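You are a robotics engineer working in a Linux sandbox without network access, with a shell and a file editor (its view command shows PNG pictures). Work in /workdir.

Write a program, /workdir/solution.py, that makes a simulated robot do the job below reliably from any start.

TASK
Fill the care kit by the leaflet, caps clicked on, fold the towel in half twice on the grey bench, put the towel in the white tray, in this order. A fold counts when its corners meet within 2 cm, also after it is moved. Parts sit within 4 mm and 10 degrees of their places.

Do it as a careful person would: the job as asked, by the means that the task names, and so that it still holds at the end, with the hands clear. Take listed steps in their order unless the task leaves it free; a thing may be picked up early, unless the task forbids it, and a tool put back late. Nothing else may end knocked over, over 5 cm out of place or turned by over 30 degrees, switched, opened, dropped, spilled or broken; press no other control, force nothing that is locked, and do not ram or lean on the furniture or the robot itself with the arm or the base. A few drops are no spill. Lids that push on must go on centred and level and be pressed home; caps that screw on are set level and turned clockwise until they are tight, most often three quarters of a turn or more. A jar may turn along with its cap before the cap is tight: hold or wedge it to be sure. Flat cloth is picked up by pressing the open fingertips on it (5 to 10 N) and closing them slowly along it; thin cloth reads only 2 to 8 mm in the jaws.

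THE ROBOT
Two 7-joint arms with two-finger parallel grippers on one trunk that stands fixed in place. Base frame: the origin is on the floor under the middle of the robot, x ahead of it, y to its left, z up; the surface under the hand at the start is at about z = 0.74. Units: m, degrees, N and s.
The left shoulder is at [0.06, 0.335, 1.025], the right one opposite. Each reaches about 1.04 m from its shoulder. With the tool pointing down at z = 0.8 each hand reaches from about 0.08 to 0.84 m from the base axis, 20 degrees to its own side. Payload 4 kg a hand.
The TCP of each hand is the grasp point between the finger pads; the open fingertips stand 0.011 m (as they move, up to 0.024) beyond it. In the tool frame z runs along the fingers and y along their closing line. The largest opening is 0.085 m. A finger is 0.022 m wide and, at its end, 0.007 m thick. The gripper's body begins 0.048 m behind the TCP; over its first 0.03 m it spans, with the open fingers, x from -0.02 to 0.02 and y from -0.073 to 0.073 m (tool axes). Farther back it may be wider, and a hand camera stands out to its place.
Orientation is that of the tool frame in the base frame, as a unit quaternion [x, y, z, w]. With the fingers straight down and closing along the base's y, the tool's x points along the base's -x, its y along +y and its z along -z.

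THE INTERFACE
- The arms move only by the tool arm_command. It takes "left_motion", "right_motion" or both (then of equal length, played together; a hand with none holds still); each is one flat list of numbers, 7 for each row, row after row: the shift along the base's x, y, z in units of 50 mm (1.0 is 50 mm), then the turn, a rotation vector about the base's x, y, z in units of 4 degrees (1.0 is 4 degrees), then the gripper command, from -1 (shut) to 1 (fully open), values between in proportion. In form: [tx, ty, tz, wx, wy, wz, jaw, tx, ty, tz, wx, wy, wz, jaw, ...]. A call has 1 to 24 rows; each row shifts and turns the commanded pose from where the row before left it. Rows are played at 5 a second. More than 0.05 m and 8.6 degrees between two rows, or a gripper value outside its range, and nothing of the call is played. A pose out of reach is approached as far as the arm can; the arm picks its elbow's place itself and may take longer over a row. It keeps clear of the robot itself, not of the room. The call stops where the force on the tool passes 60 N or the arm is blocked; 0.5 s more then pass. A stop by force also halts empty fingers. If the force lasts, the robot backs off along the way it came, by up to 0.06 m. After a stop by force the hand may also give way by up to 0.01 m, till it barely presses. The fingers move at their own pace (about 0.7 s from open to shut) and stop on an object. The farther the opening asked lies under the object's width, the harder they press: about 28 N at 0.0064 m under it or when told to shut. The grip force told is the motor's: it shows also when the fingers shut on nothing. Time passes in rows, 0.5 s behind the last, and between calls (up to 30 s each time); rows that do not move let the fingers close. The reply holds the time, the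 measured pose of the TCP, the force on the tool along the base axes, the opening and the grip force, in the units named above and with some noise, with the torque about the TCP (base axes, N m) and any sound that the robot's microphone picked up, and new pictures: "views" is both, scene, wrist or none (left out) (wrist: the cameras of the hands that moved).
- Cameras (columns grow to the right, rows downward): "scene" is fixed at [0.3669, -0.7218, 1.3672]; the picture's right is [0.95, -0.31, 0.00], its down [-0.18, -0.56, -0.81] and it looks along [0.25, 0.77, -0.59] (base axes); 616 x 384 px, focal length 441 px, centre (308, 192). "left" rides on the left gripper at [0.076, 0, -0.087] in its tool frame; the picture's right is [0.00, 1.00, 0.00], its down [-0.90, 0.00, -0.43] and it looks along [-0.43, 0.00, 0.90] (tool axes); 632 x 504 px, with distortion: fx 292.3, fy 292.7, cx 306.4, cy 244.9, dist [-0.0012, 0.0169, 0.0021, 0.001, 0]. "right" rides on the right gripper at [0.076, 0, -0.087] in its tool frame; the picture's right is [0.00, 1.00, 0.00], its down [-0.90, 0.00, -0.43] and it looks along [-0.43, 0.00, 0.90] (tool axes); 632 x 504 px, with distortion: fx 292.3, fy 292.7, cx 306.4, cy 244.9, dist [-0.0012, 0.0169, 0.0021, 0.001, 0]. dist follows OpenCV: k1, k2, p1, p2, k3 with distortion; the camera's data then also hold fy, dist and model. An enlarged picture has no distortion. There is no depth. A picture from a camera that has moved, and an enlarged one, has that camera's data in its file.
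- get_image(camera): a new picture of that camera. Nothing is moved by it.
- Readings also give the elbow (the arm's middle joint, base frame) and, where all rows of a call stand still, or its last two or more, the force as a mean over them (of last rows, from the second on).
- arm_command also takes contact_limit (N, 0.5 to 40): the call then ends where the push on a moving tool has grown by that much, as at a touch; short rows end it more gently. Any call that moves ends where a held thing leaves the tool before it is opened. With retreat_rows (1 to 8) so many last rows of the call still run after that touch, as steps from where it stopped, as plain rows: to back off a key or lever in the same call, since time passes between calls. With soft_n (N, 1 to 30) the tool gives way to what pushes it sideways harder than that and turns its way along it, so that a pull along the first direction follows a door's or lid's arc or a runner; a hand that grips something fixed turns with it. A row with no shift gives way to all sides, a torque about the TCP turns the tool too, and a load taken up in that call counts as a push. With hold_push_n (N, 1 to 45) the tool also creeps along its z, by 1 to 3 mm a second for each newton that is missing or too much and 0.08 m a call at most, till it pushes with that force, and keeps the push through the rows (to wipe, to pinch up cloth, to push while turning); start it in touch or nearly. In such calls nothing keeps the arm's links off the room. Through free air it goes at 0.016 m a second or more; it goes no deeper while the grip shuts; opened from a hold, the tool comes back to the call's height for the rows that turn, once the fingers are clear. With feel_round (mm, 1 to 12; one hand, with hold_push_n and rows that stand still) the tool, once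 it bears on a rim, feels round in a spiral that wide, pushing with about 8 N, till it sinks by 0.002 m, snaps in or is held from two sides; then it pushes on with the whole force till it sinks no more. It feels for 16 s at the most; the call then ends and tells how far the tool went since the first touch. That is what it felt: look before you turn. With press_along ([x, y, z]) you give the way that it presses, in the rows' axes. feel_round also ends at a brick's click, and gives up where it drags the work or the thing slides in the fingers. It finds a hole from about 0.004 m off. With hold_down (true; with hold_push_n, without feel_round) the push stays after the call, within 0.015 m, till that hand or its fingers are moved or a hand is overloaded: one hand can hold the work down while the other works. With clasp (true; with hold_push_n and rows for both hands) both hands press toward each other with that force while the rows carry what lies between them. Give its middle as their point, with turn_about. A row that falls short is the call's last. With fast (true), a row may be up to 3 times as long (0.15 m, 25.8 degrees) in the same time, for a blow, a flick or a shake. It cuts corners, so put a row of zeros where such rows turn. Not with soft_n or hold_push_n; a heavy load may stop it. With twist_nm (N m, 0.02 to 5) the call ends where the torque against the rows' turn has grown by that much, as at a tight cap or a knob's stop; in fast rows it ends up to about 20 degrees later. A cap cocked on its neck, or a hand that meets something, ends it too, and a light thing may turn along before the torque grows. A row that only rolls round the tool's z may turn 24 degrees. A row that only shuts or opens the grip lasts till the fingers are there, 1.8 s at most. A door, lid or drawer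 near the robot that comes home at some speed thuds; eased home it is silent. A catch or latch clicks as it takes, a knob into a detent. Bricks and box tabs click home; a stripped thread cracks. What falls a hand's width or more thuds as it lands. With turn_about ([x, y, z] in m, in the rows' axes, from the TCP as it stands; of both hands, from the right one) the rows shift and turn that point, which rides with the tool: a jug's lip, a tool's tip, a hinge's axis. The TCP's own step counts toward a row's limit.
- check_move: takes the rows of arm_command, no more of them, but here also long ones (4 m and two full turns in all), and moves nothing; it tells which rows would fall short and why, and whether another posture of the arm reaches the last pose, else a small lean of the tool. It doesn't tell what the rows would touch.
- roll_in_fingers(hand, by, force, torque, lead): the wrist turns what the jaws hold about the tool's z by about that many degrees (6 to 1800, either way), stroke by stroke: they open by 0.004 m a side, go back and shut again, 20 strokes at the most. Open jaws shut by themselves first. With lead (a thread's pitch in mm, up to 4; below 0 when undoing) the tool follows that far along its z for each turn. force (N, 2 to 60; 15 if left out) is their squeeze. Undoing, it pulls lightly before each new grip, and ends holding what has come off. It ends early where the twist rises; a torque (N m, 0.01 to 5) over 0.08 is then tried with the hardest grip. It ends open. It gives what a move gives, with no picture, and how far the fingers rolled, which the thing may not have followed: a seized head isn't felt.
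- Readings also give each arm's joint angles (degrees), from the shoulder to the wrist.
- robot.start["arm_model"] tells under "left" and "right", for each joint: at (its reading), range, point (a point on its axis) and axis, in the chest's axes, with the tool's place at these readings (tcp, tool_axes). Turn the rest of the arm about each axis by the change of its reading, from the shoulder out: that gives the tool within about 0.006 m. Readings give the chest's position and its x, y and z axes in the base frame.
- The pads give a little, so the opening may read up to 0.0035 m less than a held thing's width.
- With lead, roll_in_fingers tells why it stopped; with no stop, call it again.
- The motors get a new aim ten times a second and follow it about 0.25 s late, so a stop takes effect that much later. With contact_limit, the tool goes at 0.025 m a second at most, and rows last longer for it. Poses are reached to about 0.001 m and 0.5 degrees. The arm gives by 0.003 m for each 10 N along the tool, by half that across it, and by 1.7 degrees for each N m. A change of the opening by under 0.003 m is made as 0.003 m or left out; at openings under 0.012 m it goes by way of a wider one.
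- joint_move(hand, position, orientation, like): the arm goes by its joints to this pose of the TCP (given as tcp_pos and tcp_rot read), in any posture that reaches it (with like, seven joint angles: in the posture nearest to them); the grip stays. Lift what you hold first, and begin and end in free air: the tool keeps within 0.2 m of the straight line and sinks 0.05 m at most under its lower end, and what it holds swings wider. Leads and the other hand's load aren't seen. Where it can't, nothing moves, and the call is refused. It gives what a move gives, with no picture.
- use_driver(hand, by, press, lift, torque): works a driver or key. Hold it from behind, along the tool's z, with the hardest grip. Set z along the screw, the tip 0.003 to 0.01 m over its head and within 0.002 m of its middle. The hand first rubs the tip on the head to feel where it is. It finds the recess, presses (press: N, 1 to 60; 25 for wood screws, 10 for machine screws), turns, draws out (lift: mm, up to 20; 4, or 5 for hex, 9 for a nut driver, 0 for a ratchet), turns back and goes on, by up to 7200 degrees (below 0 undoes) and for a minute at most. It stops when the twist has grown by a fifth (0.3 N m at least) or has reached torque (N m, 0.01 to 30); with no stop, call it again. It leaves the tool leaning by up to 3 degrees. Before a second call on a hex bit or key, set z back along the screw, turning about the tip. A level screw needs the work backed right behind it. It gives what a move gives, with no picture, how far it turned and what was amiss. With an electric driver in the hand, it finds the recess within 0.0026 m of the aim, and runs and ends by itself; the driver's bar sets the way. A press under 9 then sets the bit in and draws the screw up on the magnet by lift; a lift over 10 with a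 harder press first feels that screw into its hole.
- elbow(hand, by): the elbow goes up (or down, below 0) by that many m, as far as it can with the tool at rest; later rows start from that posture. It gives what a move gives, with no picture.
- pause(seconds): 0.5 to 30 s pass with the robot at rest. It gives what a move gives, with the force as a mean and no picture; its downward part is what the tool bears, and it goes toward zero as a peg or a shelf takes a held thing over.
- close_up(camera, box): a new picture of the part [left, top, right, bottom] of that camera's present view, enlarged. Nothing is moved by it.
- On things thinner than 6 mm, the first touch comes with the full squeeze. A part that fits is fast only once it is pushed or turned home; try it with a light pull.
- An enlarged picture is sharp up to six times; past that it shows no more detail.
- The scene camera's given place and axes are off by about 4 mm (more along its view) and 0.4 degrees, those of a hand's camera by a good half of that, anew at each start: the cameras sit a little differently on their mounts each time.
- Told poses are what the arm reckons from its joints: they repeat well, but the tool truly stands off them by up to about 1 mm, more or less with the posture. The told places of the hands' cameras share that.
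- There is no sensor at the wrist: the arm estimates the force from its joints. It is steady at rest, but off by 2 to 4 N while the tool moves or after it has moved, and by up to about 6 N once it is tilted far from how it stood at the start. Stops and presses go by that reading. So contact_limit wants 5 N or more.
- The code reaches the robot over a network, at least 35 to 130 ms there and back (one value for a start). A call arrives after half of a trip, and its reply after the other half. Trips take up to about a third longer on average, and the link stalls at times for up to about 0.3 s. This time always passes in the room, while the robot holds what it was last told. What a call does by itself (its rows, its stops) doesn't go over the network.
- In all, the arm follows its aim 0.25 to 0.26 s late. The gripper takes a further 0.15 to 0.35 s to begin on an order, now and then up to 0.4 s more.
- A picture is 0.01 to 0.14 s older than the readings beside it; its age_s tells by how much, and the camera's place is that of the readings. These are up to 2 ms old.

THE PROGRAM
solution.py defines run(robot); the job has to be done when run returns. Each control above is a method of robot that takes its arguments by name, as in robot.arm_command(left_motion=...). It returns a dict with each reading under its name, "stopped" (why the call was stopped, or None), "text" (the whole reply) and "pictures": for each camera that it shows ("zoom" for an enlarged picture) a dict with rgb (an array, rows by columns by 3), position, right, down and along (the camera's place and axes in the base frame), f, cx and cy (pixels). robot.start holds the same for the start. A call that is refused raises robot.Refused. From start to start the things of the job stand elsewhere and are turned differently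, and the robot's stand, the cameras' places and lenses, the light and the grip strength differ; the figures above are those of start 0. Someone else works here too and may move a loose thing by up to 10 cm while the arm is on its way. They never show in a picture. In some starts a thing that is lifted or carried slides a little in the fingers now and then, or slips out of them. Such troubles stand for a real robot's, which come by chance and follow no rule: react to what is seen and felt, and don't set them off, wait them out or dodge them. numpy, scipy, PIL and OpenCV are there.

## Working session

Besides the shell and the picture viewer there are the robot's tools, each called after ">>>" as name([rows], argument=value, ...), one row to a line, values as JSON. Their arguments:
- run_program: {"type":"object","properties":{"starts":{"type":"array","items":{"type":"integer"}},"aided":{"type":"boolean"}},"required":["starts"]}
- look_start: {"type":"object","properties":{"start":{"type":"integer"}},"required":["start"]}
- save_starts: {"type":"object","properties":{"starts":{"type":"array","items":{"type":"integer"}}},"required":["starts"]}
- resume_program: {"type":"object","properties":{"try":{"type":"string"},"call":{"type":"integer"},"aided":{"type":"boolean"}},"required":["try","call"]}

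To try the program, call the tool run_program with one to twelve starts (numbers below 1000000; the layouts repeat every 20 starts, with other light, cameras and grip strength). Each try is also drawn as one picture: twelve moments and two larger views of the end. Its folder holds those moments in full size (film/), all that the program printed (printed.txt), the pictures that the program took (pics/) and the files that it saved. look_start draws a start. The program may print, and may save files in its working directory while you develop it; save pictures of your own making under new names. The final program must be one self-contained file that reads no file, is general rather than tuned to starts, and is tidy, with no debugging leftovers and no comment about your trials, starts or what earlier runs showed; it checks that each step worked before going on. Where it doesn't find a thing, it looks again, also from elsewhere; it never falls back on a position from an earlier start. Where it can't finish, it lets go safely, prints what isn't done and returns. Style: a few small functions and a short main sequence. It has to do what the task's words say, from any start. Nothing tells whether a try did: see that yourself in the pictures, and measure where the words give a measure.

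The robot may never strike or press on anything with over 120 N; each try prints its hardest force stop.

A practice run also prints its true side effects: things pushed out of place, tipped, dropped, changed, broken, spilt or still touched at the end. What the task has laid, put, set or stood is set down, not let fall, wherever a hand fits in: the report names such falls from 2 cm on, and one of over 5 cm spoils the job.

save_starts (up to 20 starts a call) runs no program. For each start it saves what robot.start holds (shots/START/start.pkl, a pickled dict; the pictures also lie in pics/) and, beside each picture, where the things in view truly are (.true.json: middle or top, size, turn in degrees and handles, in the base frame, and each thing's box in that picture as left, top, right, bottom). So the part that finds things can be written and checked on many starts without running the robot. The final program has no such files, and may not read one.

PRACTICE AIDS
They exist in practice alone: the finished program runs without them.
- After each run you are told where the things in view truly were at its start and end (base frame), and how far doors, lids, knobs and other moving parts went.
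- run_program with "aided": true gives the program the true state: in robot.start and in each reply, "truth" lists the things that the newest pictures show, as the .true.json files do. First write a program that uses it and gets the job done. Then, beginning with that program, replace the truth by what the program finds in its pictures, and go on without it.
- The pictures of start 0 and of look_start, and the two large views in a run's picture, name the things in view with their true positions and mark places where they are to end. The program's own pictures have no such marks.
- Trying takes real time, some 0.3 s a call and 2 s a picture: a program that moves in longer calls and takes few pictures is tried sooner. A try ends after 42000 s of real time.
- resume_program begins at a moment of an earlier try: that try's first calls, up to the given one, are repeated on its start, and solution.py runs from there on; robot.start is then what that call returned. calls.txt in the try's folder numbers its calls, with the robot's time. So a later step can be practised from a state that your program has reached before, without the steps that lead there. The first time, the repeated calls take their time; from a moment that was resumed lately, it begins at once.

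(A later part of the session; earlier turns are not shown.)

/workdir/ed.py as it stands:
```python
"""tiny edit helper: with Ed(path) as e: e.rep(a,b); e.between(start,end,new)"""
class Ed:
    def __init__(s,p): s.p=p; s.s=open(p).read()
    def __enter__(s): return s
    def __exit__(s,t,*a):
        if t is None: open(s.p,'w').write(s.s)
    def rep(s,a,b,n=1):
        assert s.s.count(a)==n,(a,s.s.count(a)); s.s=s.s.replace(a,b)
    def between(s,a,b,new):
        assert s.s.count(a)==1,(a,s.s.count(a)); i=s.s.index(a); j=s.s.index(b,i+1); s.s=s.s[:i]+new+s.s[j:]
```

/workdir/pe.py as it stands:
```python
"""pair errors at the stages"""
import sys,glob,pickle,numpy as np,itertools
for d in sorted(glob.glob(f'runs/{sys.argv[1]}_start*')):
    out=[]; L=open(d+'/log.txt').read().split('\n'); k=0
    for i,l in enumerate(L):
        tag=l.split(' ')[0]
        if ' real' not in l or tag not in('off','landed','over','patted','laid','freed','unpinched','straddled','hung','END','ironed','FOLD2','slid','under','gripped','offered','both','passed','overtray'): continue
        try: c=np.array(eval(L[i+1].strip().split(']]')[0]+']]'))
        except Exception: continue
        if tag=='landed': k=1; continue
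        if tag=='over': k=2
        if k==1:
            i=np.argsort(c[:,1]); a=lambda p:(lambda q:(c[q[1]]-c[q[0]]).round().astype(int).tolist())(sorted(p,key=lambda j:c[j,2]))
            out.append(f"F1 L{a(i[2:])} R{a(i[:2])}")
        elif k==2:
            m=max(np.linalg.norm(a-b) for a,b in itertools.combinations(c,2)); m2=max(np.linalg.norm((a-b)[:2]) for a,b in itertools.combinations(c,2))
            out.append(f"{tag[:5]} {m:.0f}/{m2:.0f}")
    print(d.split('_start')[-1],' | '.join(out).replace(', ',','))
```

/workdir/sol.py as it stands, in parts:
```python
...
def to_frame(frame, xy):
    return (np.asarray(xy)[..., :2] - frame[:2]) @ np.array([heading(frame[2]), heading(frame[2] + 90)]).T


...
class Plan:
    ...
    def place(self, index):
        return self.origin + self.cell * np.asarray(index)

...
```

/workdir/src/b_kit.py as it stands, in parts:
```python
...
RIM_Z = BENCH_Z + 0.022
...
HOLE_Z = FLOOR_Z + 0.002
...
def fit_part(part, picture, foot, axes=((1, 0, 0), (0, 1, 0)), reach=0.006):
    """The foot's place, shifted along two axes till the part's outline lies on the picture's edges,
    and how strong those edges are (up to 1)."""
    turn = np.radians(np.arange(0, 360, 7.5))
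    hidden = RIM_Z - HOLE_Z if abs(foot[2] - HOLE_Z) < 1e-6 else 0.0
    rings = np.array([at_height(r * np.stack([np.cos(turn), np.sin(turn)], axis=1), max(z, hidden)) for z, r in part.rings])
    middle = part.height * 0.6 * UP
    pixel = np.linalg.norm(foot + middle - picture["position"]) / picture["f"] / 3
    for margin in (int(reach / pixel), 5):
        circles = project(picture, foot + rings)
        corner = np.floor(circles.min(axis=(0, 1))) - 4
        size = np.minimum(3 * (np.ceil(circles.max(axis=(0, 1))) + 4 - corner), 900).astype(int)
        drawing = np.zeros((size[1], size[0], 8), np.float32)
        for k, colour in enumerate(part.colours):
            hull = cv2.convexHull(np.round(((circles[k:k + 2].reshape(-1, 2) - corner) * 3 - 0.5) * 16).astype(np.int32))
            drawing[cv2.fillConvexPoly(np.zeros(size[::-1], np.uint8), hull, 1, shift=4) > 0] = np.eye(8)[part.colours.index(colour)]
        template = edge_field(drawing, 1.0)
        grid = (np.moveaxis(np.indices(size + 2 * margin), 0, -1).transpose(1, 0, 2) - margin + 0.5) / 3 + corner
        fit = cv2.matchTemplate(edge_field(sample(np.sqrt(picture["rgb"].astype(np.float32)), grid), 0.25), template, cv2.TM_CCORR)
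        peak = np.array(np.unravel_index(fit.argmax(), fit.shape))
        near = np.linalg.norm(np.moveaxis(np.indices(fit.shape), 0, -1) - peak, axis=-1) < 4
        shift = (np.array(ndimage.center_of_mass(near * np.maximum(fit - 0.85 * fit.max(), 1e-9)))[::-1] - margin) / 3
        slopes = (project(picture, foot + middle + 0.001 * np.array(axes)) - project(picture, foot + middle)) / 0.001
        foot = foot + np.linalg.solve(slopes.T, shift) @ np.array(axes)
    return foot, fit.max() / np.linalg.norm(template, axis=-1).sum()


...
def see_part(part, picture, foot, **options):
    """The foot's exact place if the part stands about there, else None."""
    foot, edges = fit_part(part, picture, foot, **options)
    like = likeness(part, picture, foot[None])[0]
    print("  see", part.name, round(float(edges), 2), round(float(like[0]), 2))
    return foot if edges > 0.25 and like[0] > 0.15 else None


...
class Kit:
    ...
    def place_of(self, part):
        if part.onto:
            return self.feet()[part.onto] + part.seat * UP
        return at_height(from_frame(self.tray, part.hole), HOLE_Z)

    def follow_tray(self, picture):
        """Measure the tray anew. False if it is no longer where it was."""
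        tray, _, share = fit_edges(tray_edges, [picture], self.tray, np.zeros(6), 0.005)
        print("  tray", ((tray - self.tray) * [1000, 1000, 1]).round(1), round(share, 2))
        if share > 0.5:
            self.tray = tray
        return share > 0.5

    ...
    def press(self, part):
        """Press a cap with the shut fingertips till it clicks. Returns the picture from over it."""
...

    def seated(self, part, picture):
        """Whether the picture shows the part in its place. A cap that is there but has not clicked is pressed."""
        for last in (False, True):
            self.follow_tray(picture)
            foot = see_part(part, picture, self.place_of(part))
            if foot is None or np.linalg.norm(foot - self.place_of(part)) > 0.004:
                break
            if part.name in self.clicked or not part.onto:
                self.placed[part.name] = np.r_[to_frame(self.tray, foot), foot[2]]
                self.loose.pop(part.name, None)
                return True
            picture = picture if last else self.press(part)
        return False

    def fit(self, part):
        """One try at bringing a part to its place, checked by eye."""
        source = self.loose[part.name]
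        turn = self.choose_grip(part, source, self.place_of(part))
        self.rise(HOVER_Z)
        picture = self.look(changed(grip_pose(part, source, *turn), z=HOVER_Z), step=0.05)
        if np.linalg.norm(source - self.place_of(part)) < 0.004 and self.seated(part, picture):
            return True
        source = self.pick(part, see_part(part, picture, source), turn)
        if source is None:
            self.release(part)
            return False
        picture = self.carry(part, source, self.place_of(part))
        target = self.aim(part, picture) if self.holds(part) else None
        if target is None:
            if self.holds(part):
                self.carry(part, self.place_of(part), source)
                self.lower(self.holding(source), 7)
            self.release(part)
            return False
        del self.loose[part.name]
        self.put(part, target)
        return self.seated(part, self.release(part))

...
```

```bash
cd /workdir; python3 - <<'E'
from ed import Ed
with Ed('src/b_kit.py') as e:
    e.rep('''    hidden = RIM_Z - HOLE_Z if abs(foot[2] - HOLE_Z) < 1e-6 else 0.0
''','''    hidden = RIM_Z - HOLE_Z if np.isclose(foot[2], HOLE_Z) else 0.0
''')
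    e.rep('''    and how strong those edges are (up to 1)."""''','''    and how strong those edges are (up to 1). Of a part that stands in its hole, the foam hides the lower end."""''')
    e.between('    def seated(self, part, picture):','    def fit(self, part):','''    def seated(self, part, picture, pressed=False):
        """Whether the picture shows the part in its place. A cap that is there but has not clicked is pressed."""
        self.follow_tray(picture)
        foot = see_part(part, picture, self.place_of(part))
        if foot is None or np.linalg.norm(foot - self.place_of(part)) > 0.004:
            return False
        if part.onto and part.name not in self.clicked:
            return not pressed and self.seated(part, self.press(part), True)
        self.placed[part.name] = np.r_[to_frame(self.tray, foot), foot[2]]
        self.loose.pop(part.name, None)
        return True

''')
E
cat freeze.sh; ./freeze.sh exp_towel19 070; head -5 solution.py
```

```text
#!/bin/sh
# freeze.sh DRIVER RUN: solution.py = the dev driver on a frozen copy of the source
cd /workdir; ./build.sh; cp sol.py sol_$2.py; rm -rf src_$2; cp -r src src_$2
sed -e "s/^import os, sol,/import os, sol_$2 as sol,/" -e "s/^from sol import/from sol_$2 import/" $1.py > solution.py; head -3 solution.py
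import sys; sys.path.insert(0,'/workdir')
import os, sol_070 as sol, dev, json, pickle, glob, copy
from sol_070 import *
import sys; sys.path.insert(0,'/workdir')
import os, sol_070 as sol, dev, json, pickle, glob, copy
from sol_070 import *
dev.install(sol)
CFG={}
```

>>> run_program(starts=[320,321,322,323,324,325,326,327,328,329,330,331], aided=true)

```text
start 320: the program ran to its end; ended at 624 s after 291 calls; force stops 0; side effects: none; picture: runs/070_start320/film.png
truly, at the start (base frame, m): white tray middle [0.571, -0.221, 0.751], turned 165.0 degrees; lens mist bottle middle [0.512, -0.21, 0.781], turned 165.0 degrees; black dust blower middle [0.622, -0.237, 0.79], turned 165.0 degrees; anti-fog dropper middle [0.643, -0.18, 0.774], turned 165.0 degrees; seal grease pot middle [0.585, -0.165, 0.761], turned 165.0 degrees; purple lens brush middle [0.527, -0.15, 0.773], turned 165.0 degrees; yellow swab tube middle [0.563, -0.223, 0.775], turned 165.0 degrees; blue mist cap middle [0.664, -0.128, 0.756], turned 165.0 degrees; green dropper cap middle [0.534, -0.094, 0.754], turned 165.0 degrees; orange grease lid middle [0.618, -0.116, 0.749], turned 165.0 degrees; purple brush cap middle [0.573, -0.104, 0.757], turned 165.0 degrees; towel middle [0.605, 0.154, 0.766], its own corners [[0.695, 0.095, 0.742], [0.683, 0.203, 0.741], [0.529, 0.182, 0.741], [0.552, 0.093, 0.741]], 29% lying open; grey bench top [0.748, -0.236, 0.74], turned 90.0 degrees; white tray top [0.585, -0.168, 0.744], turned 165.0 degrees; care kit leaflet middle [0.873, -0.117, 0.873], turned -89.0 degrees
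truly, at the end (base frame, m): white tray middle [0.571, -0.221, 0.751], turned 165.0 degrees; lens mist bottle middle [0.602, -0.358, 0.783], turned 164.0 degrees; black dust blower middle [0.54, -0.341, 0.792], turned 164.0 degrees; anti-fog dropper middle [0.476, -0.325, 0.776], turned 165.0 degrees; seal grease pot middle [0.616, -0.306, 0.763], turned 166.0 degrees; purple lens brush middle [0.555, -0.287, 0.775], turned 167.0 degrees; yellow swab tube middle [0.492, -0.273, 0.777], turned 165.0 degrees; blue mist cap middle [0.602, -0.358, 0.812], turned 165.0 degrees; green dropper cap middle [0.476, -0.325, 0.8], turned 165.0 degrees; orange grease lid middle [0.616, -0.306, 0.78], turned 165.0 degrees; purple brush cap middle [0.555, -0.287, 0.795], turned 164.0 degrees; towel middle [0.593, -0.164, 0.751], its own corners [[0.534, -0.08, 0.752], [0.537, -0.082, 0.753], [0.54, -0.087, 0.753], [0.535, -0.081, 0.745]], 26% lying open; grey bench top [0.748, -0.236, 0.74], turned 90.0 degrees; white tray top [0.585, -0.168, 0.744], turned 165.0 degrees; care kit leaflet middle [0.873, -0.117, 0.873], turned -89.0 degrees

start 321: the program ran to its end; ended at 638 s after 288 calls; force stops 0; side effects: none; picture: runs/070_start321/film.png
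truly, at the start (base frame, m): white tray middle [0.536, -0.372, 0.751], turned 1.0 degrees; lens mist bottle middle [0.596, -0.367, 0.781], turned 1.0 degrees; black dust blower middle [0.482, -0.37, 0.79], turned 1.0 degrees; anti-fog dropper middle [0.477, -0.43, 0.774], turned 1.0 degrees; seal grease pot middle [0.537, -0.43, 0.761], turned 1.0 degrees; purple lens brush middle [0.597, -0.429, 0.773], turned 1.0 degrees; yellow swab tube middle [0.543, -0.368, 0.775], turned 1.0 degrees; blue mist cap middle [0.471, -0.486, 0.756], turned 1.0 degrees; green dropper cap middle [0.605, -0.485, 0.754], turned 1.0 degrees; orange grease lid middle [0.518, -0.486, 0.749], turned 1.0 degrees; purple brush cap middle [0.565, -0.486, 0.757], turned 1.0 degrees; towel middle [0.494, 0.056, 0.768], its own corners [[0.596, 0.022, 0.742], [0.56, 0.118, 0.741], [0.413, 0.06, 0.742], [0.461, -0.016, 0.741]], 29% lying open; grey bench top [0.648, -0.286, 0.74], turned 90.0 degrees; white tray top [0.537, -0.427, 0.744], turned 1.0 degrees; teal t-shirt middle [0.658, -0.806, 0.772], its own corners (two of the hem, then the upper outer ends) [[0.643, -0.72, 0.742], [0.661, -0.797, 0.741], [0.559, -0.854, 0.741], [0.732, -0.749, 0.741]], the middle of its top edge [0.63, -0.896, 0.742], 21% lying open; care kit leaflet middle [0.772, -0.202, 0.873], turned -91.0 degrees
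truly, at the end (base frame, m): white tray middle [0.536, -0.372, 0.751], turned 0.0 degrees; lens mist bottle middle [0.47, -0.249, 0.783], turned 2.0 degrees; black dust blower middle [0.536, -0.249, 0.792], turned 0.0 degrees; anti-fog dropper middle [0.6, -0.247, 0.776], turned -4.0 degrees; seal grease pot middle [0.471, -0.303, 0.763], turned 1.0 degrees; purple lens brush middle [0.536, -0.305, 0.775], turned 2.0 degrees; yellow swab tube middle [0.6, -0.302, 0.777], turned 0.0 degrees; blue mist cap middle [0.47, -0.249, 0.812], turned 0.0 degrees; green dropper cap middle [0.6, -0.247, 0.8], turned -2.0 degrees; orange grease lid middle [0.471, -0.303, 0.78], turned 0.0 degrees; purple brush cap middle [0.536, -0.305, 0.795], turned -1.0 degrees; towel middle [0.539, -0.414, 0.754], its own corners [[0.465, -0.356, 0.77], [0.468, -0.358, 0.77], [0.464, -0.359, 0.773], [0.468, -0.358, 0.747]], 24% lying open; grey bench top [0.648, -0.286, 0.74], turned 90.0 degrees; white tray top [0.536, -0.427, 0.744], turned 0.0 degrees; care kit leaflet middle [0.772, -0.202, 0.873], turned -91.0 degrees

start 322: the program ran to its end; ended at 594 s after 279 calls; force stops 0; side effects: none; picture: runs/070_start322/film.png
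truly, at the start (base frame, m): white tray middle [0.555, -0.325, 0.751], turned 172.0 degrees; lens mist bottle middle [0.495, -0.321, 0.781], turned 172.0 degrees; black dust blower middle [0.608, -0.335, 0.79], turned 172.0 degrees; anti-fog dropper middle [0.622, -0.276, 0.774], turned 172.0 degrees; seal grease pot middle [0.563, -0.268, 0.761], turned 172.0 degrees; purple lens brush middle [0.503, -0.26, 0.773], turned 172.0 degrees; yellow swab tube middle [0.547, -0.328, 0.775], turned 172.0 degrees; blue mist cap middle [0.635, -0.221, 0.756], turned 172.0 degrees; green dropper cap middle [0.503, -0.203, 0.754], turned 172.0 degrees; orange grease lid middle [0.589, -0.215, 0.749], turned 172.0 degrees; purple brush cap middle [0.542, -0.209, 0.757], turned 172.0 degrees; towel middle [0.534, 0.06, 0.769], its own corners [[0.62, -0.006, 0.744], [0.615, 0.103, 0.741], [0.46, 0.092, 0.742], [0.479, 0.002, 0.741]], 28% lying open; grey bench top [0.698, -0.336, 0.74], turned 90.0 degrees; white tray top [0.562, -0.271, 0.744], turned 172.0 degrees; care kit leaflet middle [0.823, -0.236, 0.873], turned -90.0 degrees
truly, at the end (base frame, m): white tray middle [0.555, -0.325, 0.751], turned 172.0 degrees; lens mist bottle middle [0.601, -0.458, 0.783], turned 171.0 degrees; black dust blower middle [0.539, -0.448, 0.792], turned 173.0 degrees; anti-fog dropper middle [0.475, -0.441, 0.776], turned 173.0 degrees; seal grease pot middle [0.61, -0.403, 0.763], turned 173.0 degrees; purple lens brush middle [0.546, -0.393, 0.775], turned 172.0 degrees; yellow swab tube middle [0.481, -0.387, 0.777], turned 172.0 degrees; blue mist cap middle [0.601, -0.458, 0.812], turned 172.0 degrees; green dropper cap middle [0.475, -0.441, 0.8], turned 172.0 degrees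; orange grease lid middle [0.61, -0.403, 0.78], turned 172.0 degrees; purple brush cap middle [0.546, -0.393, 0.795], turned 172.0 degrees; towel middle [0.565, -0.268, 0.749], its own corners [[0.503, -0.184, 0.75], [0.501, -0.188, 0.751], [0.505, -0.194, 0.752], [0.503, -0.19, 0.745]], 27% lying open; grey bench top [0.698, -0.336, 0.74], turned 90.0 degrees; white tray top [0.562, -0.271, 0.744], turned 172.0 degrees; care kit leaflet middle [0.823, -0.236, 0.873], turned -90.0 degrees

start 323: the program ran to its end; ended at 574 s after 268 calls; force stops 0; side effects: none; picture: runs/070_start323/film.png
truly, at the start (base frame, m): white tray middle [0.532, -0.418, 0.751], turned -14.0 degrees; lens mist bottle middle [0.591, -0.428, 0.781], turned -14.0 degrees; black dust blower middle [0.48, -0.403, 0.79], turned -14.0 degrees; anti-fog dropper middle [0.46, -0.46, 0.774], turned -14.0 degrees; seal grease pot middle [0.518, -0.474, 0.761], turned -14.0 degrees; purple lens brush middle [0.577, -0.488, 0.773], turned -14.0 degrees; yellow swab tube middle [0.54, -0.416, 0.775], turned -14.0 degrees; blue mist cap middle [0.441, -0.513, 0.756], turned -14.0 degrees; green dropper cap middle [0.571, -0.545, 0.754], turned -14.0 degrees; orange grease lid middle [0.487, -0.524, 0.749], turned -14.0 degrees; purple brush cap middle [0.532, -0.535, 0.757], turned -14.0 degrees; towel middle [0.608, 0.063, 0.767], its own corners [[0.701, 0.018, 0.741], [0.673, 0.116, 0.741], [0.528, 0.081, 0.741], [0.565, -0.004, 0.741]], 29% lying open; grey bench top [0.748, -0.336, 0.74], turned 90.0 degrees; white tray top [0.519, -0.471, 0.744], turned -14.0 degrees
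truly, at the end (base frame, m): white tray middle [0.529, -0.418, 0.751], turned -14.0 degrees; lens mist bottle middle [0.499, -0.282, 0.783], turned -16.0 degrees; black dust blower middle [0.561, -0.299, 0.792], turned -13.0 degrees; anti-fog dropper middle [0.622, -0.314, 0.776], turned -13.0 degrees; seal grease pot middle [0.484, -0.335, 0.763], turned -14.0 degrees; purple lens brush middle [0.545, -0.353, 0.775], turned -13.0 degrees; yellow swab tube middle [0.609, -0.367, 0.777], turned -15.0 degrees; blue mist cap middle [0.499, -0.282, 0.812], turned -14.0 degrees; green dropper cap middle [0.622, -0.314, 0.8], turned -14.0 degrees; orange grease lid middle [0.484, -0.335, 0.78], turned -13.0 degrees; purple brush cap middle [0.545, -0.353, 0.795], turned -14.0 degrees; towel middle [0.523, -0.455, 0.755], its own corners [[0.46, -0.377, 0.747], [0.46, -0.381, 0.761], [0.465, -0.38, 0.766], [0.472, -0.402, 0.745]], 24% lying open; grey bench top [0.748, -0.336, 0.74], turned 90.0 degrees; white tray top [0.516, -0.472, 0.744], turned -14.0 degrees; care kit leaflet middle [0.872, -0.231, 0.873], turned -77.0 degrees

start 324: the program ran to its end; ended at 607 s after 279 calls; force stops 0; side effects: none; picture: runs/070_start324/film.png
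truly, at the start (base frame, m): white tray middle [0.471, -0.333, 0.751], turned -21.0 degrees; lens mist bottle middle [0.529, -0.351, 0.781], turned -21.0 degrees; black dust blower middle [0.421, -0.312, 0.79], turned -21.0 degrees; anti-fog dropper middle [0.394, -0.365, 0.774], turned -21.0 degrees; seal grease pot middle [0.45, -0.387, 0.761], turned -21.0 degrees; purple lens brush middle [0.506, -0.409, 0.773], turned -21.0 degrees; yellow swab tube middle [0.479, -0.332, 0.775], turned -21.0 degrees; blue mist cap middle [0.369, -0.415, 0.756], turned -21.0 degrees; green dropper cap middle [0.494, -0.464, 0.754], turned -21.0 degrees; orange grease lid middle [0.412, -0.432, 0.749], turned -21.0 degrees; purple brush cap middle [0.456, -0.449, 0.757], turned -21.0 degrees; towel middle [0.496, 0.055, 0.766], its own corners [[0.594, 0.018, 0.742], [0.575, 0.106, 0.741], [0.416, 0.062, 0.742], [0.464, -0.017, 0.741]], 29% lying open; grey bench top [0.698, -0.286, 0.74], turned 90.0 degrees; white tray top [0.451, -0.384, 0.744], turned -21.0 degrees
truly, at the end (base frame, m): white tray middle [0.471, -0.333, 0.751], turned -21.0 degrees; lens mist bottle middle [0.455, -0.195, 0.783], turned -21.0 degrees; black dust blower middle [0.516, -0.217, 0.792], turned -21.0 degrees; anti-fog dropper middle [0.576, -0.239, 0.776], turned -21.0 degrees; seal grease pot middle [0.437, -0.244, 0.763], turned -23.0 degrees; purple lens brush middle [0.496, -0.268, 0.775], turned -22.0 degrees; yellow swab tube middle [0.555, -0.29, 0.777], turned -21.0 degrees; blue mist cap middle [0.455, -0.195, 0.812], turned -21.0 degrees; green dropper cap middle [0.576, -0.239, 0.8], turned -21.0 degrees; orange grease lid middle [0.437, -0.244, 0.78], turned -22.0 degrees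; purple brush cap middle [0.496, -0.268, 0.795], turned -22.0 degrees; towel middle [0.443, -0.402, 0.758], its own corners [[0.347, -0.415, 0.767], [0.349, -0.411, 0.767], [0.353, -0.416, 0.77], [0.365, -0.411, 0.745]], 25% lying open; grey bench top [0.698, -0.286, 0.74], turned 90.0 degrees; white tray top [0.451, -0.384, 0.744], turned -21.0 degrees

start 325: the program ran to its end; ended at 640 s after 291 calls; force stops 0; side effects: none; picture: runs/070_start325/film.png
truly, at the start (base frame, m): white tray middle [0.418, -0.404, 0.751], turned 83.0 degrees; lens mist bottle middle [0.421, -0.344, 0.781], turned 83.0 degrees; black dust blower middle [0.41, -0.458, 0.79], turned 83.0 degrees; anti-fog dropper middle [0.469, -0.471, 0.774], turned 83.0 degrees; seal grease pot middle [0.476, -0.411, 0.761], turned 83.0 degrees; purple lens brush middle [0.483, -0.352, 0.773], turned 83.0 degrees; yellow swab tube middle [0.415, -0.397, 0.775], turned 83.0 degrees; blue mist cap middle [0.524, -0.483, 0.756], turned 83.0 degrees; green dropper cap middle [0.54, -0.35, 0.754], turned 83.0 degrees; orange grease lid middle [0.529, -0.437, 0.749], turned 83.0 degrees; purple brush cap middle [0.535, -0.39, 0.757], turned 83.0 degrees; towel middle [0.478, 0.033, 0.767], its own corners [[0.577, -0.004, 0.742], [0.542, 0.095, 0.741], [0.397, 0.036, 0.742], [0.442, -0.038, 0.741]], 28% lying open; grey bench top [0.598, -0.336, 0.74], turned 90.0 degrees; white tray top [0.473, -0.411, 0.744], turned 83.0 degrees; care kit leaflet middle [0.724, -0.221, 0.873], turned -96.0 degrees; teal t-shirt middle [0.608, -0.856, 0.772], its own corners (two of the hem, then the upper outer ends) [[0.593, -0.77, 0.742], [0.612, -0.847, 0.741], [0.509, -0.904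, 0.741], [0.682, -0.799, 0.741]], the middle of its top edge [0.58, -0.946, 0.742], 21% lying open
truly, at the end (base frame, m): white tray middle [0.418, -0.405, 0.751], turned 83.0 degrees; lens mist bottle middle [0.287, -0.453, 0.783], turned 83.0 degrees; black dust blower middle [0.296, -0.391, 0.792], turned 83.0 degrees; anti-fog dropper middle [0.302, -0.327, 0.776], turned 83.0 degrees; seal grease pot middle [0.34, -0.46, 0.763], turned 83.0 degrees; purple lens brush middle [0.352, -0.396, 0.775], turned 84.0 degrees; yellow swab tube middle [0.356, -0.334, 0.777], turned 83.0 degrees; blue mist cap middle [0.287, -0.453, 0.812], turned 83.0 degrees; green dropper cap middle [0.302, -0.327, 0.8], turned 83.0 degrees; orange grease lid middle [0.34, -0.46, 0.78], turned 83.0 degrees; purple brush cap middle [0.352, -0.396, 0.795], turned 84.0 degrees; towel middle [0.481, -0.42, 0.749], its own corners [[0.392, -0.471, 0.754], [0.39, -0.467, 0.753], [0.398, -0.463, 0.755], [0.396, -0.473, 0.745]], 27% lying open; grey bench top [0.598, -0.336, 0.74], turned 90.0 degrees; white tray top [0.473, -0.411, 0.744], turned 83.0 degrees; care kit leaflet middle [0.724, -0.221, 0.873], turned -96.0 degrees

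start 326: the program ran to its end; ended at 746 s after 350 calls; force stops 0; side effects: none; picture: runs/070_start326/film.png
truly, at the start (base frame, m): white tray middle [0.565, -0.218, 0.751], turned -14.0 degrees; lens mist bottle middle [0.624, -0.229, 0.781], turned -14.0 degrees; black dust blower middle [0.513, -0.203, 0.79], turned -14.0 degrees; anti-fog dropper middle [0.493, -0.259, 0.774], turned -14.0 degrees; seal grease pot middle [0.551, -0.274, 0.761], turned -14.0 degrees; purple lens brush middle [0.609, -0.289, 0.773], turned -14.0 degrees; yellow swab tube middle [0.573, -0.216, 0.775], turned -14.0 degrees; blue mist cap middle [0.473, -0.312, 0.756], turned -14.0 degrees; green dropper cap middle [0.603, -0.345, 0.754], turned -14.0 degrees; orange grease lid middle [0.519, -0.324, 0.749], turned -14.0 degrees; purple brush cap middle [0.564, -0.335, 0.757], turned -14.0 degrees; towel middle [0.511, 0.222, 0.769], its own corners [[0.609, 0.171, 0.744], [0.582, 0.27, 0.741], [0.433, 0.236, 0.742], [0.469, 0.169, 0.741]], 29% lying open; grey bench top [0.748, -0.186, 0.74], turned 90.0 degrees; white tray top [0.552, -0.271, 0.744], turned -14.0 degrees; care kit leaflet middle [0.868, -0.064, 0.873], turned -91.0 degrees; teal t-shirt middle [0.758, -0.706, 0.772], its own corners (two of the hem, then the upper outer ends) [[0.743, -0.62, 0.742], [0.761, -0.697, 0.741], [0.659, -0.754, 0.741], [0.832, -0.649, 0.741]], the middle of its top edge [0.73, -0.795, 0.742], 21% lying open
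truly, at the end (base frame, m): white tray middle [0.565, -0.218, 0.751], turned -14.0 degrees; lens mist bottle middle [0.533, -0.082, 0.783], turned -14.0 degrees; black dust blower middle [0.596, -0.097, 0.792], turned -13.0 degrees; anti-fog dropper middle [0.658, -0.113, 0.776], turned -14.0 degrees; seal grease pot middle [0.521, -0.133, 0.763], turned -16.0 degrees; purple lens brush middle [0.581, -0.151, 0.775], turned -14.0 degrees; yellow swab tube middle [0.644, -0.166, 0.777], turned -14.0 degrees; blue mist cap middle [0.533, -0.082, 0.812], turned -14.0 degrees; green dropper cap middle [0.658, -0.113, 0.8], turned -14.0 degrees; orange grease lid middle [0.521, -0.133, 0.78], turned -15.0 degrees; purple brush cap middle [0.581, -0.151, 0.795], turned -14.0 degrees; towel middle [0.555, -0.272, 0.751], its own corners [[0.458, -0.321, 0.745], [0.471, -0.314, 0.752], [0.466, -0.322, 0.746], [0.471, -0.321, 0.749]], 27% lying open; grey bench top [0.748, -0.186, 0.74], turned 90.0 degrees; white tray top [0.552, -0.271, 0.744], turned -14.0 degrees; care kit leaflet middle [0.868, -0.064, 0.873], turned -91.0 degrees

start 327: the program ran to its end; ended at 619 s after 283 calls; force stops 0; side effects: none; picture: runs/070_start327/film.png
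truly, at the start (base frame, m): white tray middle [0.628, -0.425, 0.751], turned 75.0 degrees; lens mist bottle middle [0.639, -0.366, 0.781], turned 75.0 degrees; black dust blower middle [0.612, -0.477, 0.79], turned 75.0 degrees; anti-fog dropper middle [0.669, -0.498, 0.774], turned 75.0 degrees; seal grease pot middle [0.684, -0.44, 0.761], turned 75.0 degrees; purple lens brush middle [0.699, -0.382, 0.773], turned 75.0 degrees; yellow swab tube middle [0.626, -0.417, 0.775], turned 75.0 degrees; blue mist cap middle [0.722, -0.518, 0.756], turned 75.0 degrees; green dropper cap middle [0.755, -0.388, 0.754], turned 75.0 degrees; orange grease lid middle [0.734, -0.472, 0.749], turned 75.0 degrees; purple brush cap middle [0.745, -0.427, 0.757], turned 75.0 degrees; towel middle [0.546, 0.017, 0.77], its own corners [[0.637, -0.042, 0.745], [0.622, 0.064, 0.741], [0.468, 0.039, 0.742], [0.494, -0.046, 0.741]], 28% lying open; grey bench top [0.798, -0.386, 0.74], turned 90.0 degrees; white tray top [0.681, -0.439, 0.744], turned 75.0 degrees
truly, at the end (base frame, m): white tray middle [0.628, -0.425, 0.751], turned 75.0 degrees; lens mist bottle middle [0.493, -0.456, 0.783], turned 75.0 degrees; black dust blower middle [0.509, -0.394, 0.792], turned 76.0 degrees; anti-fog dropper middle [0.525, -0.331, 0.776], turned 75.0 degrees; seal grease pot middle [0.544, -0.47, 0.763], turned 75.0 degrees; purple lens brush middle [0.563, -0.408, 0.775], turned 95.0 degrees; yellow swab tube middle [0.576, -0.346, 0.777], turned 76.0 degrees; blue mist cap middle [0.493, -0.456, 0.812], turned 76.0 degrees; green dropper cap middle [0.525, -0.331, 0.8], turned 70.0 degrees; orange grease lid middle [0.544, -0.47, 0.78], turned 75.0 degrees; purple brush cap middle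 [0.563, -0.408, 0.795], turned 72.0 degrees; towel middle [0.687, -0.447, 0.749], its own corners [[0.777, -0.389, 0.748], [0.771, -0.39, 0.752], [0.768, -0.398, 0.752], [0.767, -0.387, 0.745]], 26% lying open; grey bench top [0.798, -0.386, 0.74], turned 90.0 degrees; white tray top [0.681, -0.439, 0.744], turned 75.0 degrees; care kit leaflet middle [0.918, -0.25, 0.873], turned -90.0 degrees

start 328: the program ran to its end; ended at 624 s after 286 calls; force stops 0; side effects: none; picture: runs/070_start328/film.png
truly, at the start (base frame, m): white tray middle [0.346, -0.428, 0.751], turned -10.0 degrees; lens mist bottle middle [0.406, -0.434, 0.781], turned -10.0 degrees; black dust blower middle [0.293, -0.417, 0.79], turned -10.0 degrees; anti-fog dropper middle [0.277, -0.475, 0.774], turned -10.0 degrees; seal grease pot middle [0.336, -0.485, 0.761], turned -10.0 degrees; purple lens brush middle [0.395, -0.495, 0.773], turned -10.0 degrees; yellow swab tube middle [0.353, -0.425, 0.775], turned -10.0 degrees; blue mist cap middle [0.261, -0.529, 0.756], turned -10.0 degrees; green dropper cap middle [0.393, -0.552, 0.754], turned -10.0 degrees; orange grease lid middle [0.307, -0.537, 0.749], turned -10.0 degrees; purple brush cap middle [0.354, -0.545, 0.757], turned -10.0 degrees; towel middle [0.402, 0.022, 0.769], its own corners [[0.505, -0.006, 0.744], [0.477, 0.084, 0.741], [0.321, 0.02, 0.742], [0.375, -0.054, 0.741]], 29% lying open; grey bench top [0.598, -0.336, 0.74], turned 90.0 degrees; white tray top [0.336, -0.482, 0.744], turned -10.0 degrees; teal t-shirt middle [0.607, -0.856, 0.772], its own corners (two of the hem, then the upper outer ends) [[0.593, -0.771, 0.742], [0.611, -0.848, 0.741], [0.509, -0.904, 0.741],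 [0.681, -0.799, 0.741]], the middle of its top edge [0.579, -0.946, 0.742], 21% lying open; care kit leaflet middle [0.722, -0.206, 0.873], turned -85.0 degrees
truly, at the end (base frame, m): white tray middle [0.346, -0.428, 0.751], turned -10.0 degrees; lens mist bottle middle [0.304, -0.295, 0.783], turned -10.0 degrees; black dust blower middle [0.367, -0.306, 0.792], turned -10.0 degrees; anti-fog dropper middle [0.43, -0.317, 0.776], turned -10.0 degrees; seal grease pot middle [0.295, -0.348, 0.763], turned -13.0 degrees; purple lens brush middle [0.358, -0.36, 0.775], turned -14.0 degrees; yellow swab tube middle [0.42, -0.371, 0.777], turned -10.0 degrees; blue mist cap middle [0.304, -0.295, 0.812], turned -10.0 degrees; green dropper cap middle [0.43, -0.317, 0.8], turned -15.0 degrees; orange grease lid middle [0.295, -0.348, 0.78], turned -14.0 degrees; purple brush cap middle [0.358, -0.36, 0.795], turned -11.0 degrees; towel middle [0.324, -0.487, 0.751], its own corners [[0.232, -0.538, 0.746], [0.24, -0.541, 0.747], [0.241, -0.534, 0.749], [0.263, -0.544, 0.745]], 26% lying open; grey bench top [0.598, -0.336, 0.74], turned 90.0 degrees; white tray top [0.336, -0.482, 0.744], turned -10.0 degrees

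start 329: the program ran to its end; ended at 209 s after 77 calls; force stops 0; side effects: none; picture: runs/070_start329/film.png
truly, at the start (base frame, m): white tray middle [0.533, -0.183, 0.751], turned -176.0 degrees; lens mist bottle middle [0.473, -0.191, 0.781], turned -176.0 degrees; black dust blower middle [0.587, -0.182, 0.79], turned -176.0 degrees; anti-fog dropper middle [0.589, -0.121, 0.774], turned -176.0 degrees; seal grease pot middle [0.529, -0.125, 0.761], turned -176.0 degrees; purple lens brush middle [0.469, -0.129, 0.773], turned -176.0 degrees; yellow swab tube middle [0.526, -0.187, 0.775], turned -176.0 degrees; blue mist cap middle [0.592, -0.065, 0.756], turned -176.0 degrees; green dropper cap middle [0.458, -0.073, 0.754], turned -176.0 degrees; orange grease lid middle [0.545, -0.068, 0.749], turned -176.0 degrees; purple brush cap middle [0.498, -0.071, 0.757], turned -176.0 degrees; towel middle [0.571, 0.153, 0.77], its own corners [[0.656, 0.087, 0.745], [0.645, 0.192, 0.741], [0.493, 0.175, 0.742], [0.519, 0.091, 0.741]], 28% lying open; grey bench top [0.748, -0.236, 0.74], turned 90.0 degrees; white tray top [0.53, -0.128, 0.744], turned -176.0 degrees; care kit leaflet middle [0.868, -0.1, 0.873], turned -90.0 degrees
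truly, at the end (base frame, m): white tray middle [0.533, -0.183, 0.751], turned -176.0 degrees; lens mist bottle middle [0.606, -0.303, 0.783], turned -177.0 degrees; black dust blower middle [0.541, -0.306, 0.792], turned -177.0 degrees; anti-fog dropper middle [0.477, -0.311, 0.776], turned -177.0 degrees; seal grease pot middle [0.529, -0.125, 0.761], turned -176.0 degrees; purple lens brush middle [0.552, -0.153, 0.754], turned -86.0 degrees; yellow swab tube middle [0.474, -0.256, 0.777], turned -176.0 degrees; blue mist cap middle [0.592, -0.065, 0.756], turned -176.0 degrees; green dropper cap middle [0.458, -0.073, 0.754], turned -176.0 degrees; orange grease lid middle [0.545, -0.068, 0.749], turned -176.0 degrees; purple brush cap middle [0.498, -0.071, 0.757], turned -176.0 degrees; towel middle [0.571, 0.153, 0.77], its own corners [[0.656, 0.087, 0.745], [0.645, 0.192, 0.741], [0.493, 0.175, 0.742], [0.519, 0.091, 0.741]], 28% lying open; grey bench top [0.748, -0.236, 0.74], turned 90.0 degrees; white tray top [0.53, -0.128, 0.744], turned -176.0 degrees; care kit leaflet middle [0.868, -0.1, 0.873], turned -90.0 degrees

start 330: the program ran to its end; ended at 644 s after 280 calls; force stops 0; side effects: none; picture: runs/070_start330/film.png
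truly, at the start (base frame, m): white tray middle [0.36, -0.478, 0.751], turned 17.0 degrees; lens mist bottle middle [0.416, -0.457, 0.781], turned 17.0 degrees; black dust blower middle [0.308, -0.492, 0.79], turned 17.0 degrees; anti-fog dropper middle [0.32, -0.551, 0.774], turned 17.0 degrees; seal grease pot middle [0.377, -0.533, 0.761], turned 17.0 degrees; purple lens brush middle [0.434, -0.516, 0.773], turned 17.0 degrees; yellow swab tube middle [0.366, -0.472, 0.775], turned 17.0 degrees; blue mist cap middle [0.33, -0.606, 0.756], turned 17.0 degrees; green dropper cap middle [0.458, -0.567, 0.754], turned 17.0 degrees; orange grease lid middle [0.375, -0.593, 0.749], turned 17.0 degrees; purple brush cap middle [0.42, -0.579, 0.757], turned 17.0 degrees; towel middle [0.396, -0.045, 0.769], its own corners [[0.502, -0.066, 0.744], [0.443, 0.029, 0.741], [0.315, -0.055, 0.741], [0.375, -0.122, 0.741]], 28% lying open; grey bench top [0.598, -0.386, 0.74], turned 90.0 degrees; white tray top [0.376, -0.531, 0.744], turned 17.0 degrees
truly, at the end (base frame, m): white tray middle [0.36, -0.478, 0.751], turned 17.0 degrees; lens mist bottle middle [0.262, -0.379, 0.783], turned 43.0 degrees; black dust blower middle [0.324, -0.361, 0.792], turned 17.0 degrees; anti-fog dropper middle [0.385, -0.341, 0.776], turned 17.0 degrees; seal grease pot middle [0.278, -0.431, 0.763], turned 16.0 degrees; purple lens brush middle [0.341, -0.413, 0.775], turned 18.0 degrees; yellow swab tube middle [0.4, -0.393, 0.777], turned 17.0 degrees; blue mist cap middle [0.262, -0.379, 0.812], turned 17.0 degrees; green dropper cap middle [0.385, -0.341, 0.8], turned 9.0 degrees; orange grease lid middle [0.278, -0.431, 0.78], turned 14.0 degrees; purple brush cap middle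 [0.341, -0.413, 0.795], turned 17.0 degrees; towel middle [0.376, -0.522, 0.75], its own corners [[0.287, -0.478, 0.749], [0.282, -0.482, 0.752], [0.287, -0.478, 0.752], [0.286, -0.49, 0.745]], 27% lying open; grey bench top [0.598, -0.386, 0.74], turned 90.0 degrees; white tray top [0.376, -0.531, 0.744], turned 17.0 degrees; care kit leaflet middle [0.721, -0.254, 0.873], turned -98.0 degrees

start 331: the program ran to its end; ended at 609 s after 275 calls; force stops 0; side effects: none; picture: runs/070_start331/film.png
truly, at the start (base frame, m): white tray middle [0.417, -0.382, 0.751], turned 165.0 degrees; lens mist bottle middle [0.358, -0.371, 0.781], turned 165.0 degrees; black dust blower middle [0.469, -0.398, 0.79], turned 165.0 degrees; anti-fog dropper middle [0.49, -0.342, 0.774], turned 165.0 degrees; seal grease pot middle [0.432, -0.326, 0.761], turned 165.0 degrees; purple lens brush middle [0.374, -0.311, 0.773], turned 165.0 degrees; yellow swab tube middle [0.409, -0.384, 0.775], turned 165.0 degrees; blue mist cap middle [0.51, -0.289, 0.756], turned 165.0 degrees; green dropper cap middle [0.381, -0.255, 0.754], turned 165.0 degrees; orange grease lid middle [0.465, -0.277, 0.749], turned 165.0 degrees; purple brush cap middle [0.419, -0.265, 0.757], turned 165.0 degrees; towel middle [0.366, 0.024, 0.766], its own corners [[0.445, -0.044, 0.741], [0.458, 0.054, 0.741], [0.29, 0.058, 0.741], [0.308, -0.03, 0.741]], 28% lying open; grey bench top [0.598, -0.386, 0.74], turned 90.0 degrees; white tray top [0.431, -0.329, 0.744], turned 165.0 degrees; care kit leaflet middle [0.726, -0.322, 0.873], turned -86.0 degrees; teal t-shirt middle [0.607, -0.906, 0.772], its own corners (two of the hem, then the upper outer ends) [[0.593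, -0.821, 0.742], [0.611, -0.898, 0.741], [0.509, -0.954, 0.741], [0.681, -0.849, 0.741]], the middle of its top edge [0.579, -0.996, 0.742], 21% lying open
truly, at the end (base frame, m): white tray middle [0.417, -0.382, 0.751], turned 165.0 degrees; lens mist bottle middle [0.447, -0.518, 0.783], turned 165.0 degrees; black dust blower middle [0.386, -0.501, 0.792], turned 165.0 degrees; anti-fog dropper middle [0.324, -0.485, 0.776], turned 165.0 degrees; seal grease pot middle [0.462, -0.468, 0.763], turned 162.0 degrees; purple lens brush middle [0.4, -0.448, 0.775], turned 165.0 degrees; yellow swab tube middle [0.337, -0.433, 0.777], turned 165.0 degrees; blue mist cap middle [0.447, -0.518, 0.812], turned 165.0 degrees; green dropper cap middle [0.324, -0.485, 0.8], turned 165.0 degrees; orange grease lid middle [0.462, -0.468, 0.78], turned 164.0 degrees; purple brush cap middle [0.4, -0.448, 0.795], turned 165.0 degrees; towel middle [0.432, -0.332, 0.752], its own corners [[0.52, -0.283, 0.75], [0.526, -0.295, 0.746], [0.523, -0.289, 0.75], [0.519, -0.283, 0.745]], 26% lying open; grey bench top [0.598, -0.386, 0.74], turned 90.0 degrees; white tray top [0.431, -0.329, 0.744], turned 165.0 degrees; care kit leaflet middle [0.726, -0.322, 0.873], turned -86.0 degrees
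```

```bash
cd /workdir; python3 pe.py 070 | sed -e 's/| gripp [0-9\/]* //; s/| offer [0-9\/]* //'; grep -H "^way\|anew\|SPOILT\|Not done" runs/070_start*/log.txt | sed 's/runs.070_start//; s/.log.txt//'
```

```text
320 F1 L[3,4,0] R[3,0,16] | F1 L[-6,-5,4] R[4,0,16] | F1 L[6,6,0] R[4,0,16] | F1 L[7,7,1] R[4,0,16] | over 25/11 | off 12/10 | FOLD2 12/10 | slid 20/14 | under 12/6 | both 9/4 | passe 9/4 | overt 9/4 | laid 6/6 | off 11/9 | END 11/9
321 F1 L[3,-7,2] R[6,-4,10] | F1 L[1,-7,5] R[7,-4,10] | F1 L[0,-8,2] R[7,-4,10] | F1 L[0,-7,2] R[7,-4,10] | over 30/12 | off 18/15 | FOLD2 18/15 | slid 31/19 | under 19/17 | both 13/12 | passe 15/15 | overt 16/15 | laid 25/6 | off 26/4 | END 26/4
322 F1 L[-4,-1,2] R[-2,1,6] | F1 L[-4,0,3] R[-1,0,6] | F1 L[-4,-1,1] R[-1,0,6] | F1 L[4,1,0] R[-1,0,6] | over 27/10 | off 12/11 | FOLD2 12/11 | slid 23/14 | under 13/11 | both 11/9 | passe 11/9 | overt 13/11 | laid 12/11 | off 10/10 | END 10/10
323 F1 L[6,-7,1] R[0,1,2] | F1 L[5,-6,6] R[0,1,2] | F1 L[4,-8,1] R[0,1,2] | F1 L[4,-9,1] R[0,2,2] | over 33/17 | off 16/16 | FOLD2 16/16 | slid 30/20 | under 22/13 | both 36/16 | passe 34/16 | overt 34/18 | laid 40/20 | off 31/28 | END 31/28
324 F1 L[0,-1,2] R[2,2,4] | F1 L[-1,-1,3] R[1,1,4] | F1 L[-1,-2,1] R[1,1,4] | F1 L[-2,-2,1] R[1,1,4] | over 30/8 | off 8/8 | FOLD2 8/8 | slid 18/12 | under 10/8 | both 22/21 | passe 32/32 | overt 30/30 | laid 36/22 | off 29/18 | END 29/18
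325 F1 L[-1,-6,2] R[5,2,12] | F1 L[-3,-5,8] R[5,2,12] | F1 L[-5,-7,2] R[5,2,12] | F1 L[-6,-8,6] R[5,2,12] | over 27/7 | off 17/8 | FOLD2 17/8 | slid 24/11 | under 15/8 | both 8/6 | passe 8/6 | overt 8/7 | laid 8/8 | off 14/10 | END 14/10
326 F1 L[-10,0,15] R[22,1,12] | F1 L[-14,9,11] R[21,4,12] | F1 L[-19,5,4] R[21,4,12] | F1 L[-19,7,8] R[21,3,12] | over 32/27 | off 21/18 | FOLD2 21/18 | slid 21/15 | under 21/18 | both 14/3 | passe 14/2 | overt 13/3 | laid 16/15 | off 16/15 | END 16/15
327 F1 L[-6,-2,2] R[3,3,5] | F1 L[-6,0,2] R[2,3,5] | F1 L[6,1,0] R[2,3,5] | F1 L[7,1,0] R[2,3,5] | over 29/12 | off 16/14 | FOLD2 16/14 | slid 21/16 | under 15/14 | both 14/9 | passe 13/9 | overt 11/7 | laid 12/10 | off 13/13 | END 13/13
328 F1 L[-1,0,2] R[-4,3,7] | F1 L[-1,0,2] R[-4,4,7] | F1 L[-1,0,2] R[-4,4,7] | F1 L[-2,-1,1] R[-4,4,7] | over 28/11 | off 13/13 | FOLD2 13/13 | slid 22/20 | under 37/31 | both 30/18 | passe 17/16 | overt 17/16 | laid 28/22 | off 32/32 | END 32/32
329 
330 F1 L[2,2,1] R[-8,5,6] | F1 L[2,2,0] R[-7,5,6] | F1 L[3,2,1] R[-7,5,6] | F1 L[2,1,1] R[-7,5,6] | over 30/9 | off 12/12 | FOLD2 12/12 | slid 14/12 | under 14/10 | both 10/9 | passe 11/10 | overt 12/11 | laid 12/12 | off 14/12 | END 14/12
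331 F1 L[-3,-10,4] R[6,0,11] | F1 L[-4,-9,6] R[5,0,11] | F1 L[-4,-11,5] R[5,0,11] | F1 L[-6,-11,5] R[5,0,11] | over 24/9 | off 15/11 | FOLD2 15/11 | slid 27/16 | under 14/12 | both 9/9 | passe 11/11 | overt 10/10 | laid 11/11 | off 14/14 | END 14/14
320:way -105 90 0
321:way -90 -90 0
321:Not done: put the towel in the tray (the towel does not lie neatly in the tray).
322:way -98 90 0
323:way -104 -90 0
324:way -21 0 0
324:Not done: put the towel in the tray (the towel does not lie neatly in the tray).
325:way -7 -90 16
326:Beginning anew: the left hand did not get the towel's edge
326:way -14 0 0
327:way 165 90 0
328:way -10 0 0
329:Not done: fill the kit, fold the towel twice, put the towel in the tray (the brush is not in its place).
330:way -73 -90 0
331:way 165 0 0
```

```bash
cd /workdir; cat t36.py; python3 t36.py 070; cat z2.py
```

```text
"""corners relative to the bottom one (3), in the folded towel's frame (x ahead along the side edge, y inward), at FOLD2 and END"""
import sys,glob,re,ast,numpy as np
from sol import *
A=[]
for run in sys.argv[1:]:
  for d in sorted(glob.glob(f'runs/{run}_start*')):
    s=int(d.split('start')[-1]); L=open(d+'/log.txt').read().split('\n'); o={}; ang=0
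    for i,l in enumerate(L):
        if l.startswith('way'): ang=float(l.split()[1])-6*(run>='060')
        if l.startswith(('FOLD2','END')):
            c=np.array(ast.literal_eval(re.search(r'\[\[.*\]\]',L[i+1])[0])); a=ang if l[0]=='E' else 0
            o[l[0]]=np.c_[to_frame(np.r_[c[3,:2],a],c),c[:,2]-c[3,2]][:3].round().astype(int)
    if 'F' in o: print(s,*[f"{k} {str(v.tolist()).replace(' ','')}" for k,v in o.items()])
    if len(o)==2: A.append([o['F'],o['E']])
A=np.array(A); print('median F',np.median(A[:,0],0).tolist(),'E',np.median(A[:,1],0).tolist())
320 F [[-2,-3,5],[2,-5,6],[8,-5,8]] E [[-1,-1,7],[0,2,8],[4,7,8]]
321 F [[4,-5,6],[7,-7,7],[7,-13,10]] E [[-2,-3,23],[0,0,23],[1,-4,26]]
322 F [[-3,0,3],[2,-9,6],[7,-5,8]] E [[-6,-1,5],[-1,-2,6],[3,3,7]]
323 F [[-1,-1,2],[11,9,3],[6,-2,5]] E [[-19,-20,2],[-16,-18,16],[-18,-14,21]]
324 F [[-1,0,3],[5,-6,3],[5,-3,5]] E [[-14,-12,22],[-14,-7,22],[-8,-10,25]]
325 F [[1,0,10],[1,-3,13],[7,-4,15]] E [[-4,1,9],[-7,4,8],[0,10,10]]
326 F [[-13,-9,-7],[3,0,3],[-8,-3,-7]] E [[-12,-4,-4],[-2,7,3],[-4,-3,-3]]
327 F [[-5,-1,2],[2,-6,6],[9,-4,9]] E [[-10,-2,3],[-5,1,7],[-5,10,7]]
328 F [[-5,3,2],[4,-7,1],[5,-5,3]] E [[-31,-3,1],[-23,-3,2],[-24,4,4]]
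330 F [[-9,4,3],[-5,-7,6],[-7,-4,6]] E [[-12,3,4],[-9,-2,7],[-12,3,7]]
331 F [[2,-2,9],[-1,0,10],[6,-8,11]] E [[-1,0,5],[-11,9,1],[-6,4,5]]
median F [[-2.0, -1.0, 3.0], [2.0, -6.0, 6.0], [6.0, -4.0, 8.0]] E [[-10.0, -2.0, 5.0], [-7.0, 0.0, 7.0], [-5.0, 3.0, 7.0]]
"""z2.py ncols width  RUN_start:tag:cam[:w] ...  (tag may be regex; cam scene/left/right; w = wide picture)"""
import sys,glob,pickle,re,numpy as np,cv2
from sol import project
cols,W=int(sys.argv[1]),int(sys.argv[2]); tiles=[]
for a in sys.argv[3:]:
    run,tag,cams,*w=a.split(':')
    r,ss=run.split('_')
    for s in ss.split(','):
      for f in sorted(glob.glob(f'runs/{r}_start{s}/snap_*.pkl')):
        name=f.split('snap_')[-1][:-4]
        if not re.fullmatch(r'(\d+_)?('+tag+')(_\\w+)?',name): continue
        d=pickle.load(open(f,'rb'))
        for cam in cams.split(','):
            p=d['wide' if w else 'zoom'].get(cam)
            if p is None: continue
            im=p['rgb'][:,:,::-1].copy(); k=W/im.shape[1]; im=cv2.resize(im,(W,int(W*0.8)),interpolation=cv2.INTER_AREA); ky=im.shape[0]/p['rgb'].shape[0]
            for j,(u,v) in enumerate(project(p,d['corners'])):
                if abs(u)<5000 and abs(v)<5000: cv2.circle(im,(int(u*k),int(v*ky)),2,[(0,0,255),(0,255,0),(255,0,0),(255,0,255)][j],-1)
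            cv2.putText(im,f'{s} {name} {cam[0]}',(3,12),0,0.42,(0,0,0),3); cv2.putText(im,f'{s} {name} {cam[0]}',(3,12),0,0.42,(255,255,255),1)
            tiles.append(im)
while len(tiles)%cols: tiles.append(tiles[0]*0)
cv2.imwrite('viz/a.png',np.vstack([np.hstack(tiles[i:i+cols]) for i in range(0,len(tiles),cols)]))
print(len(tiles))
```

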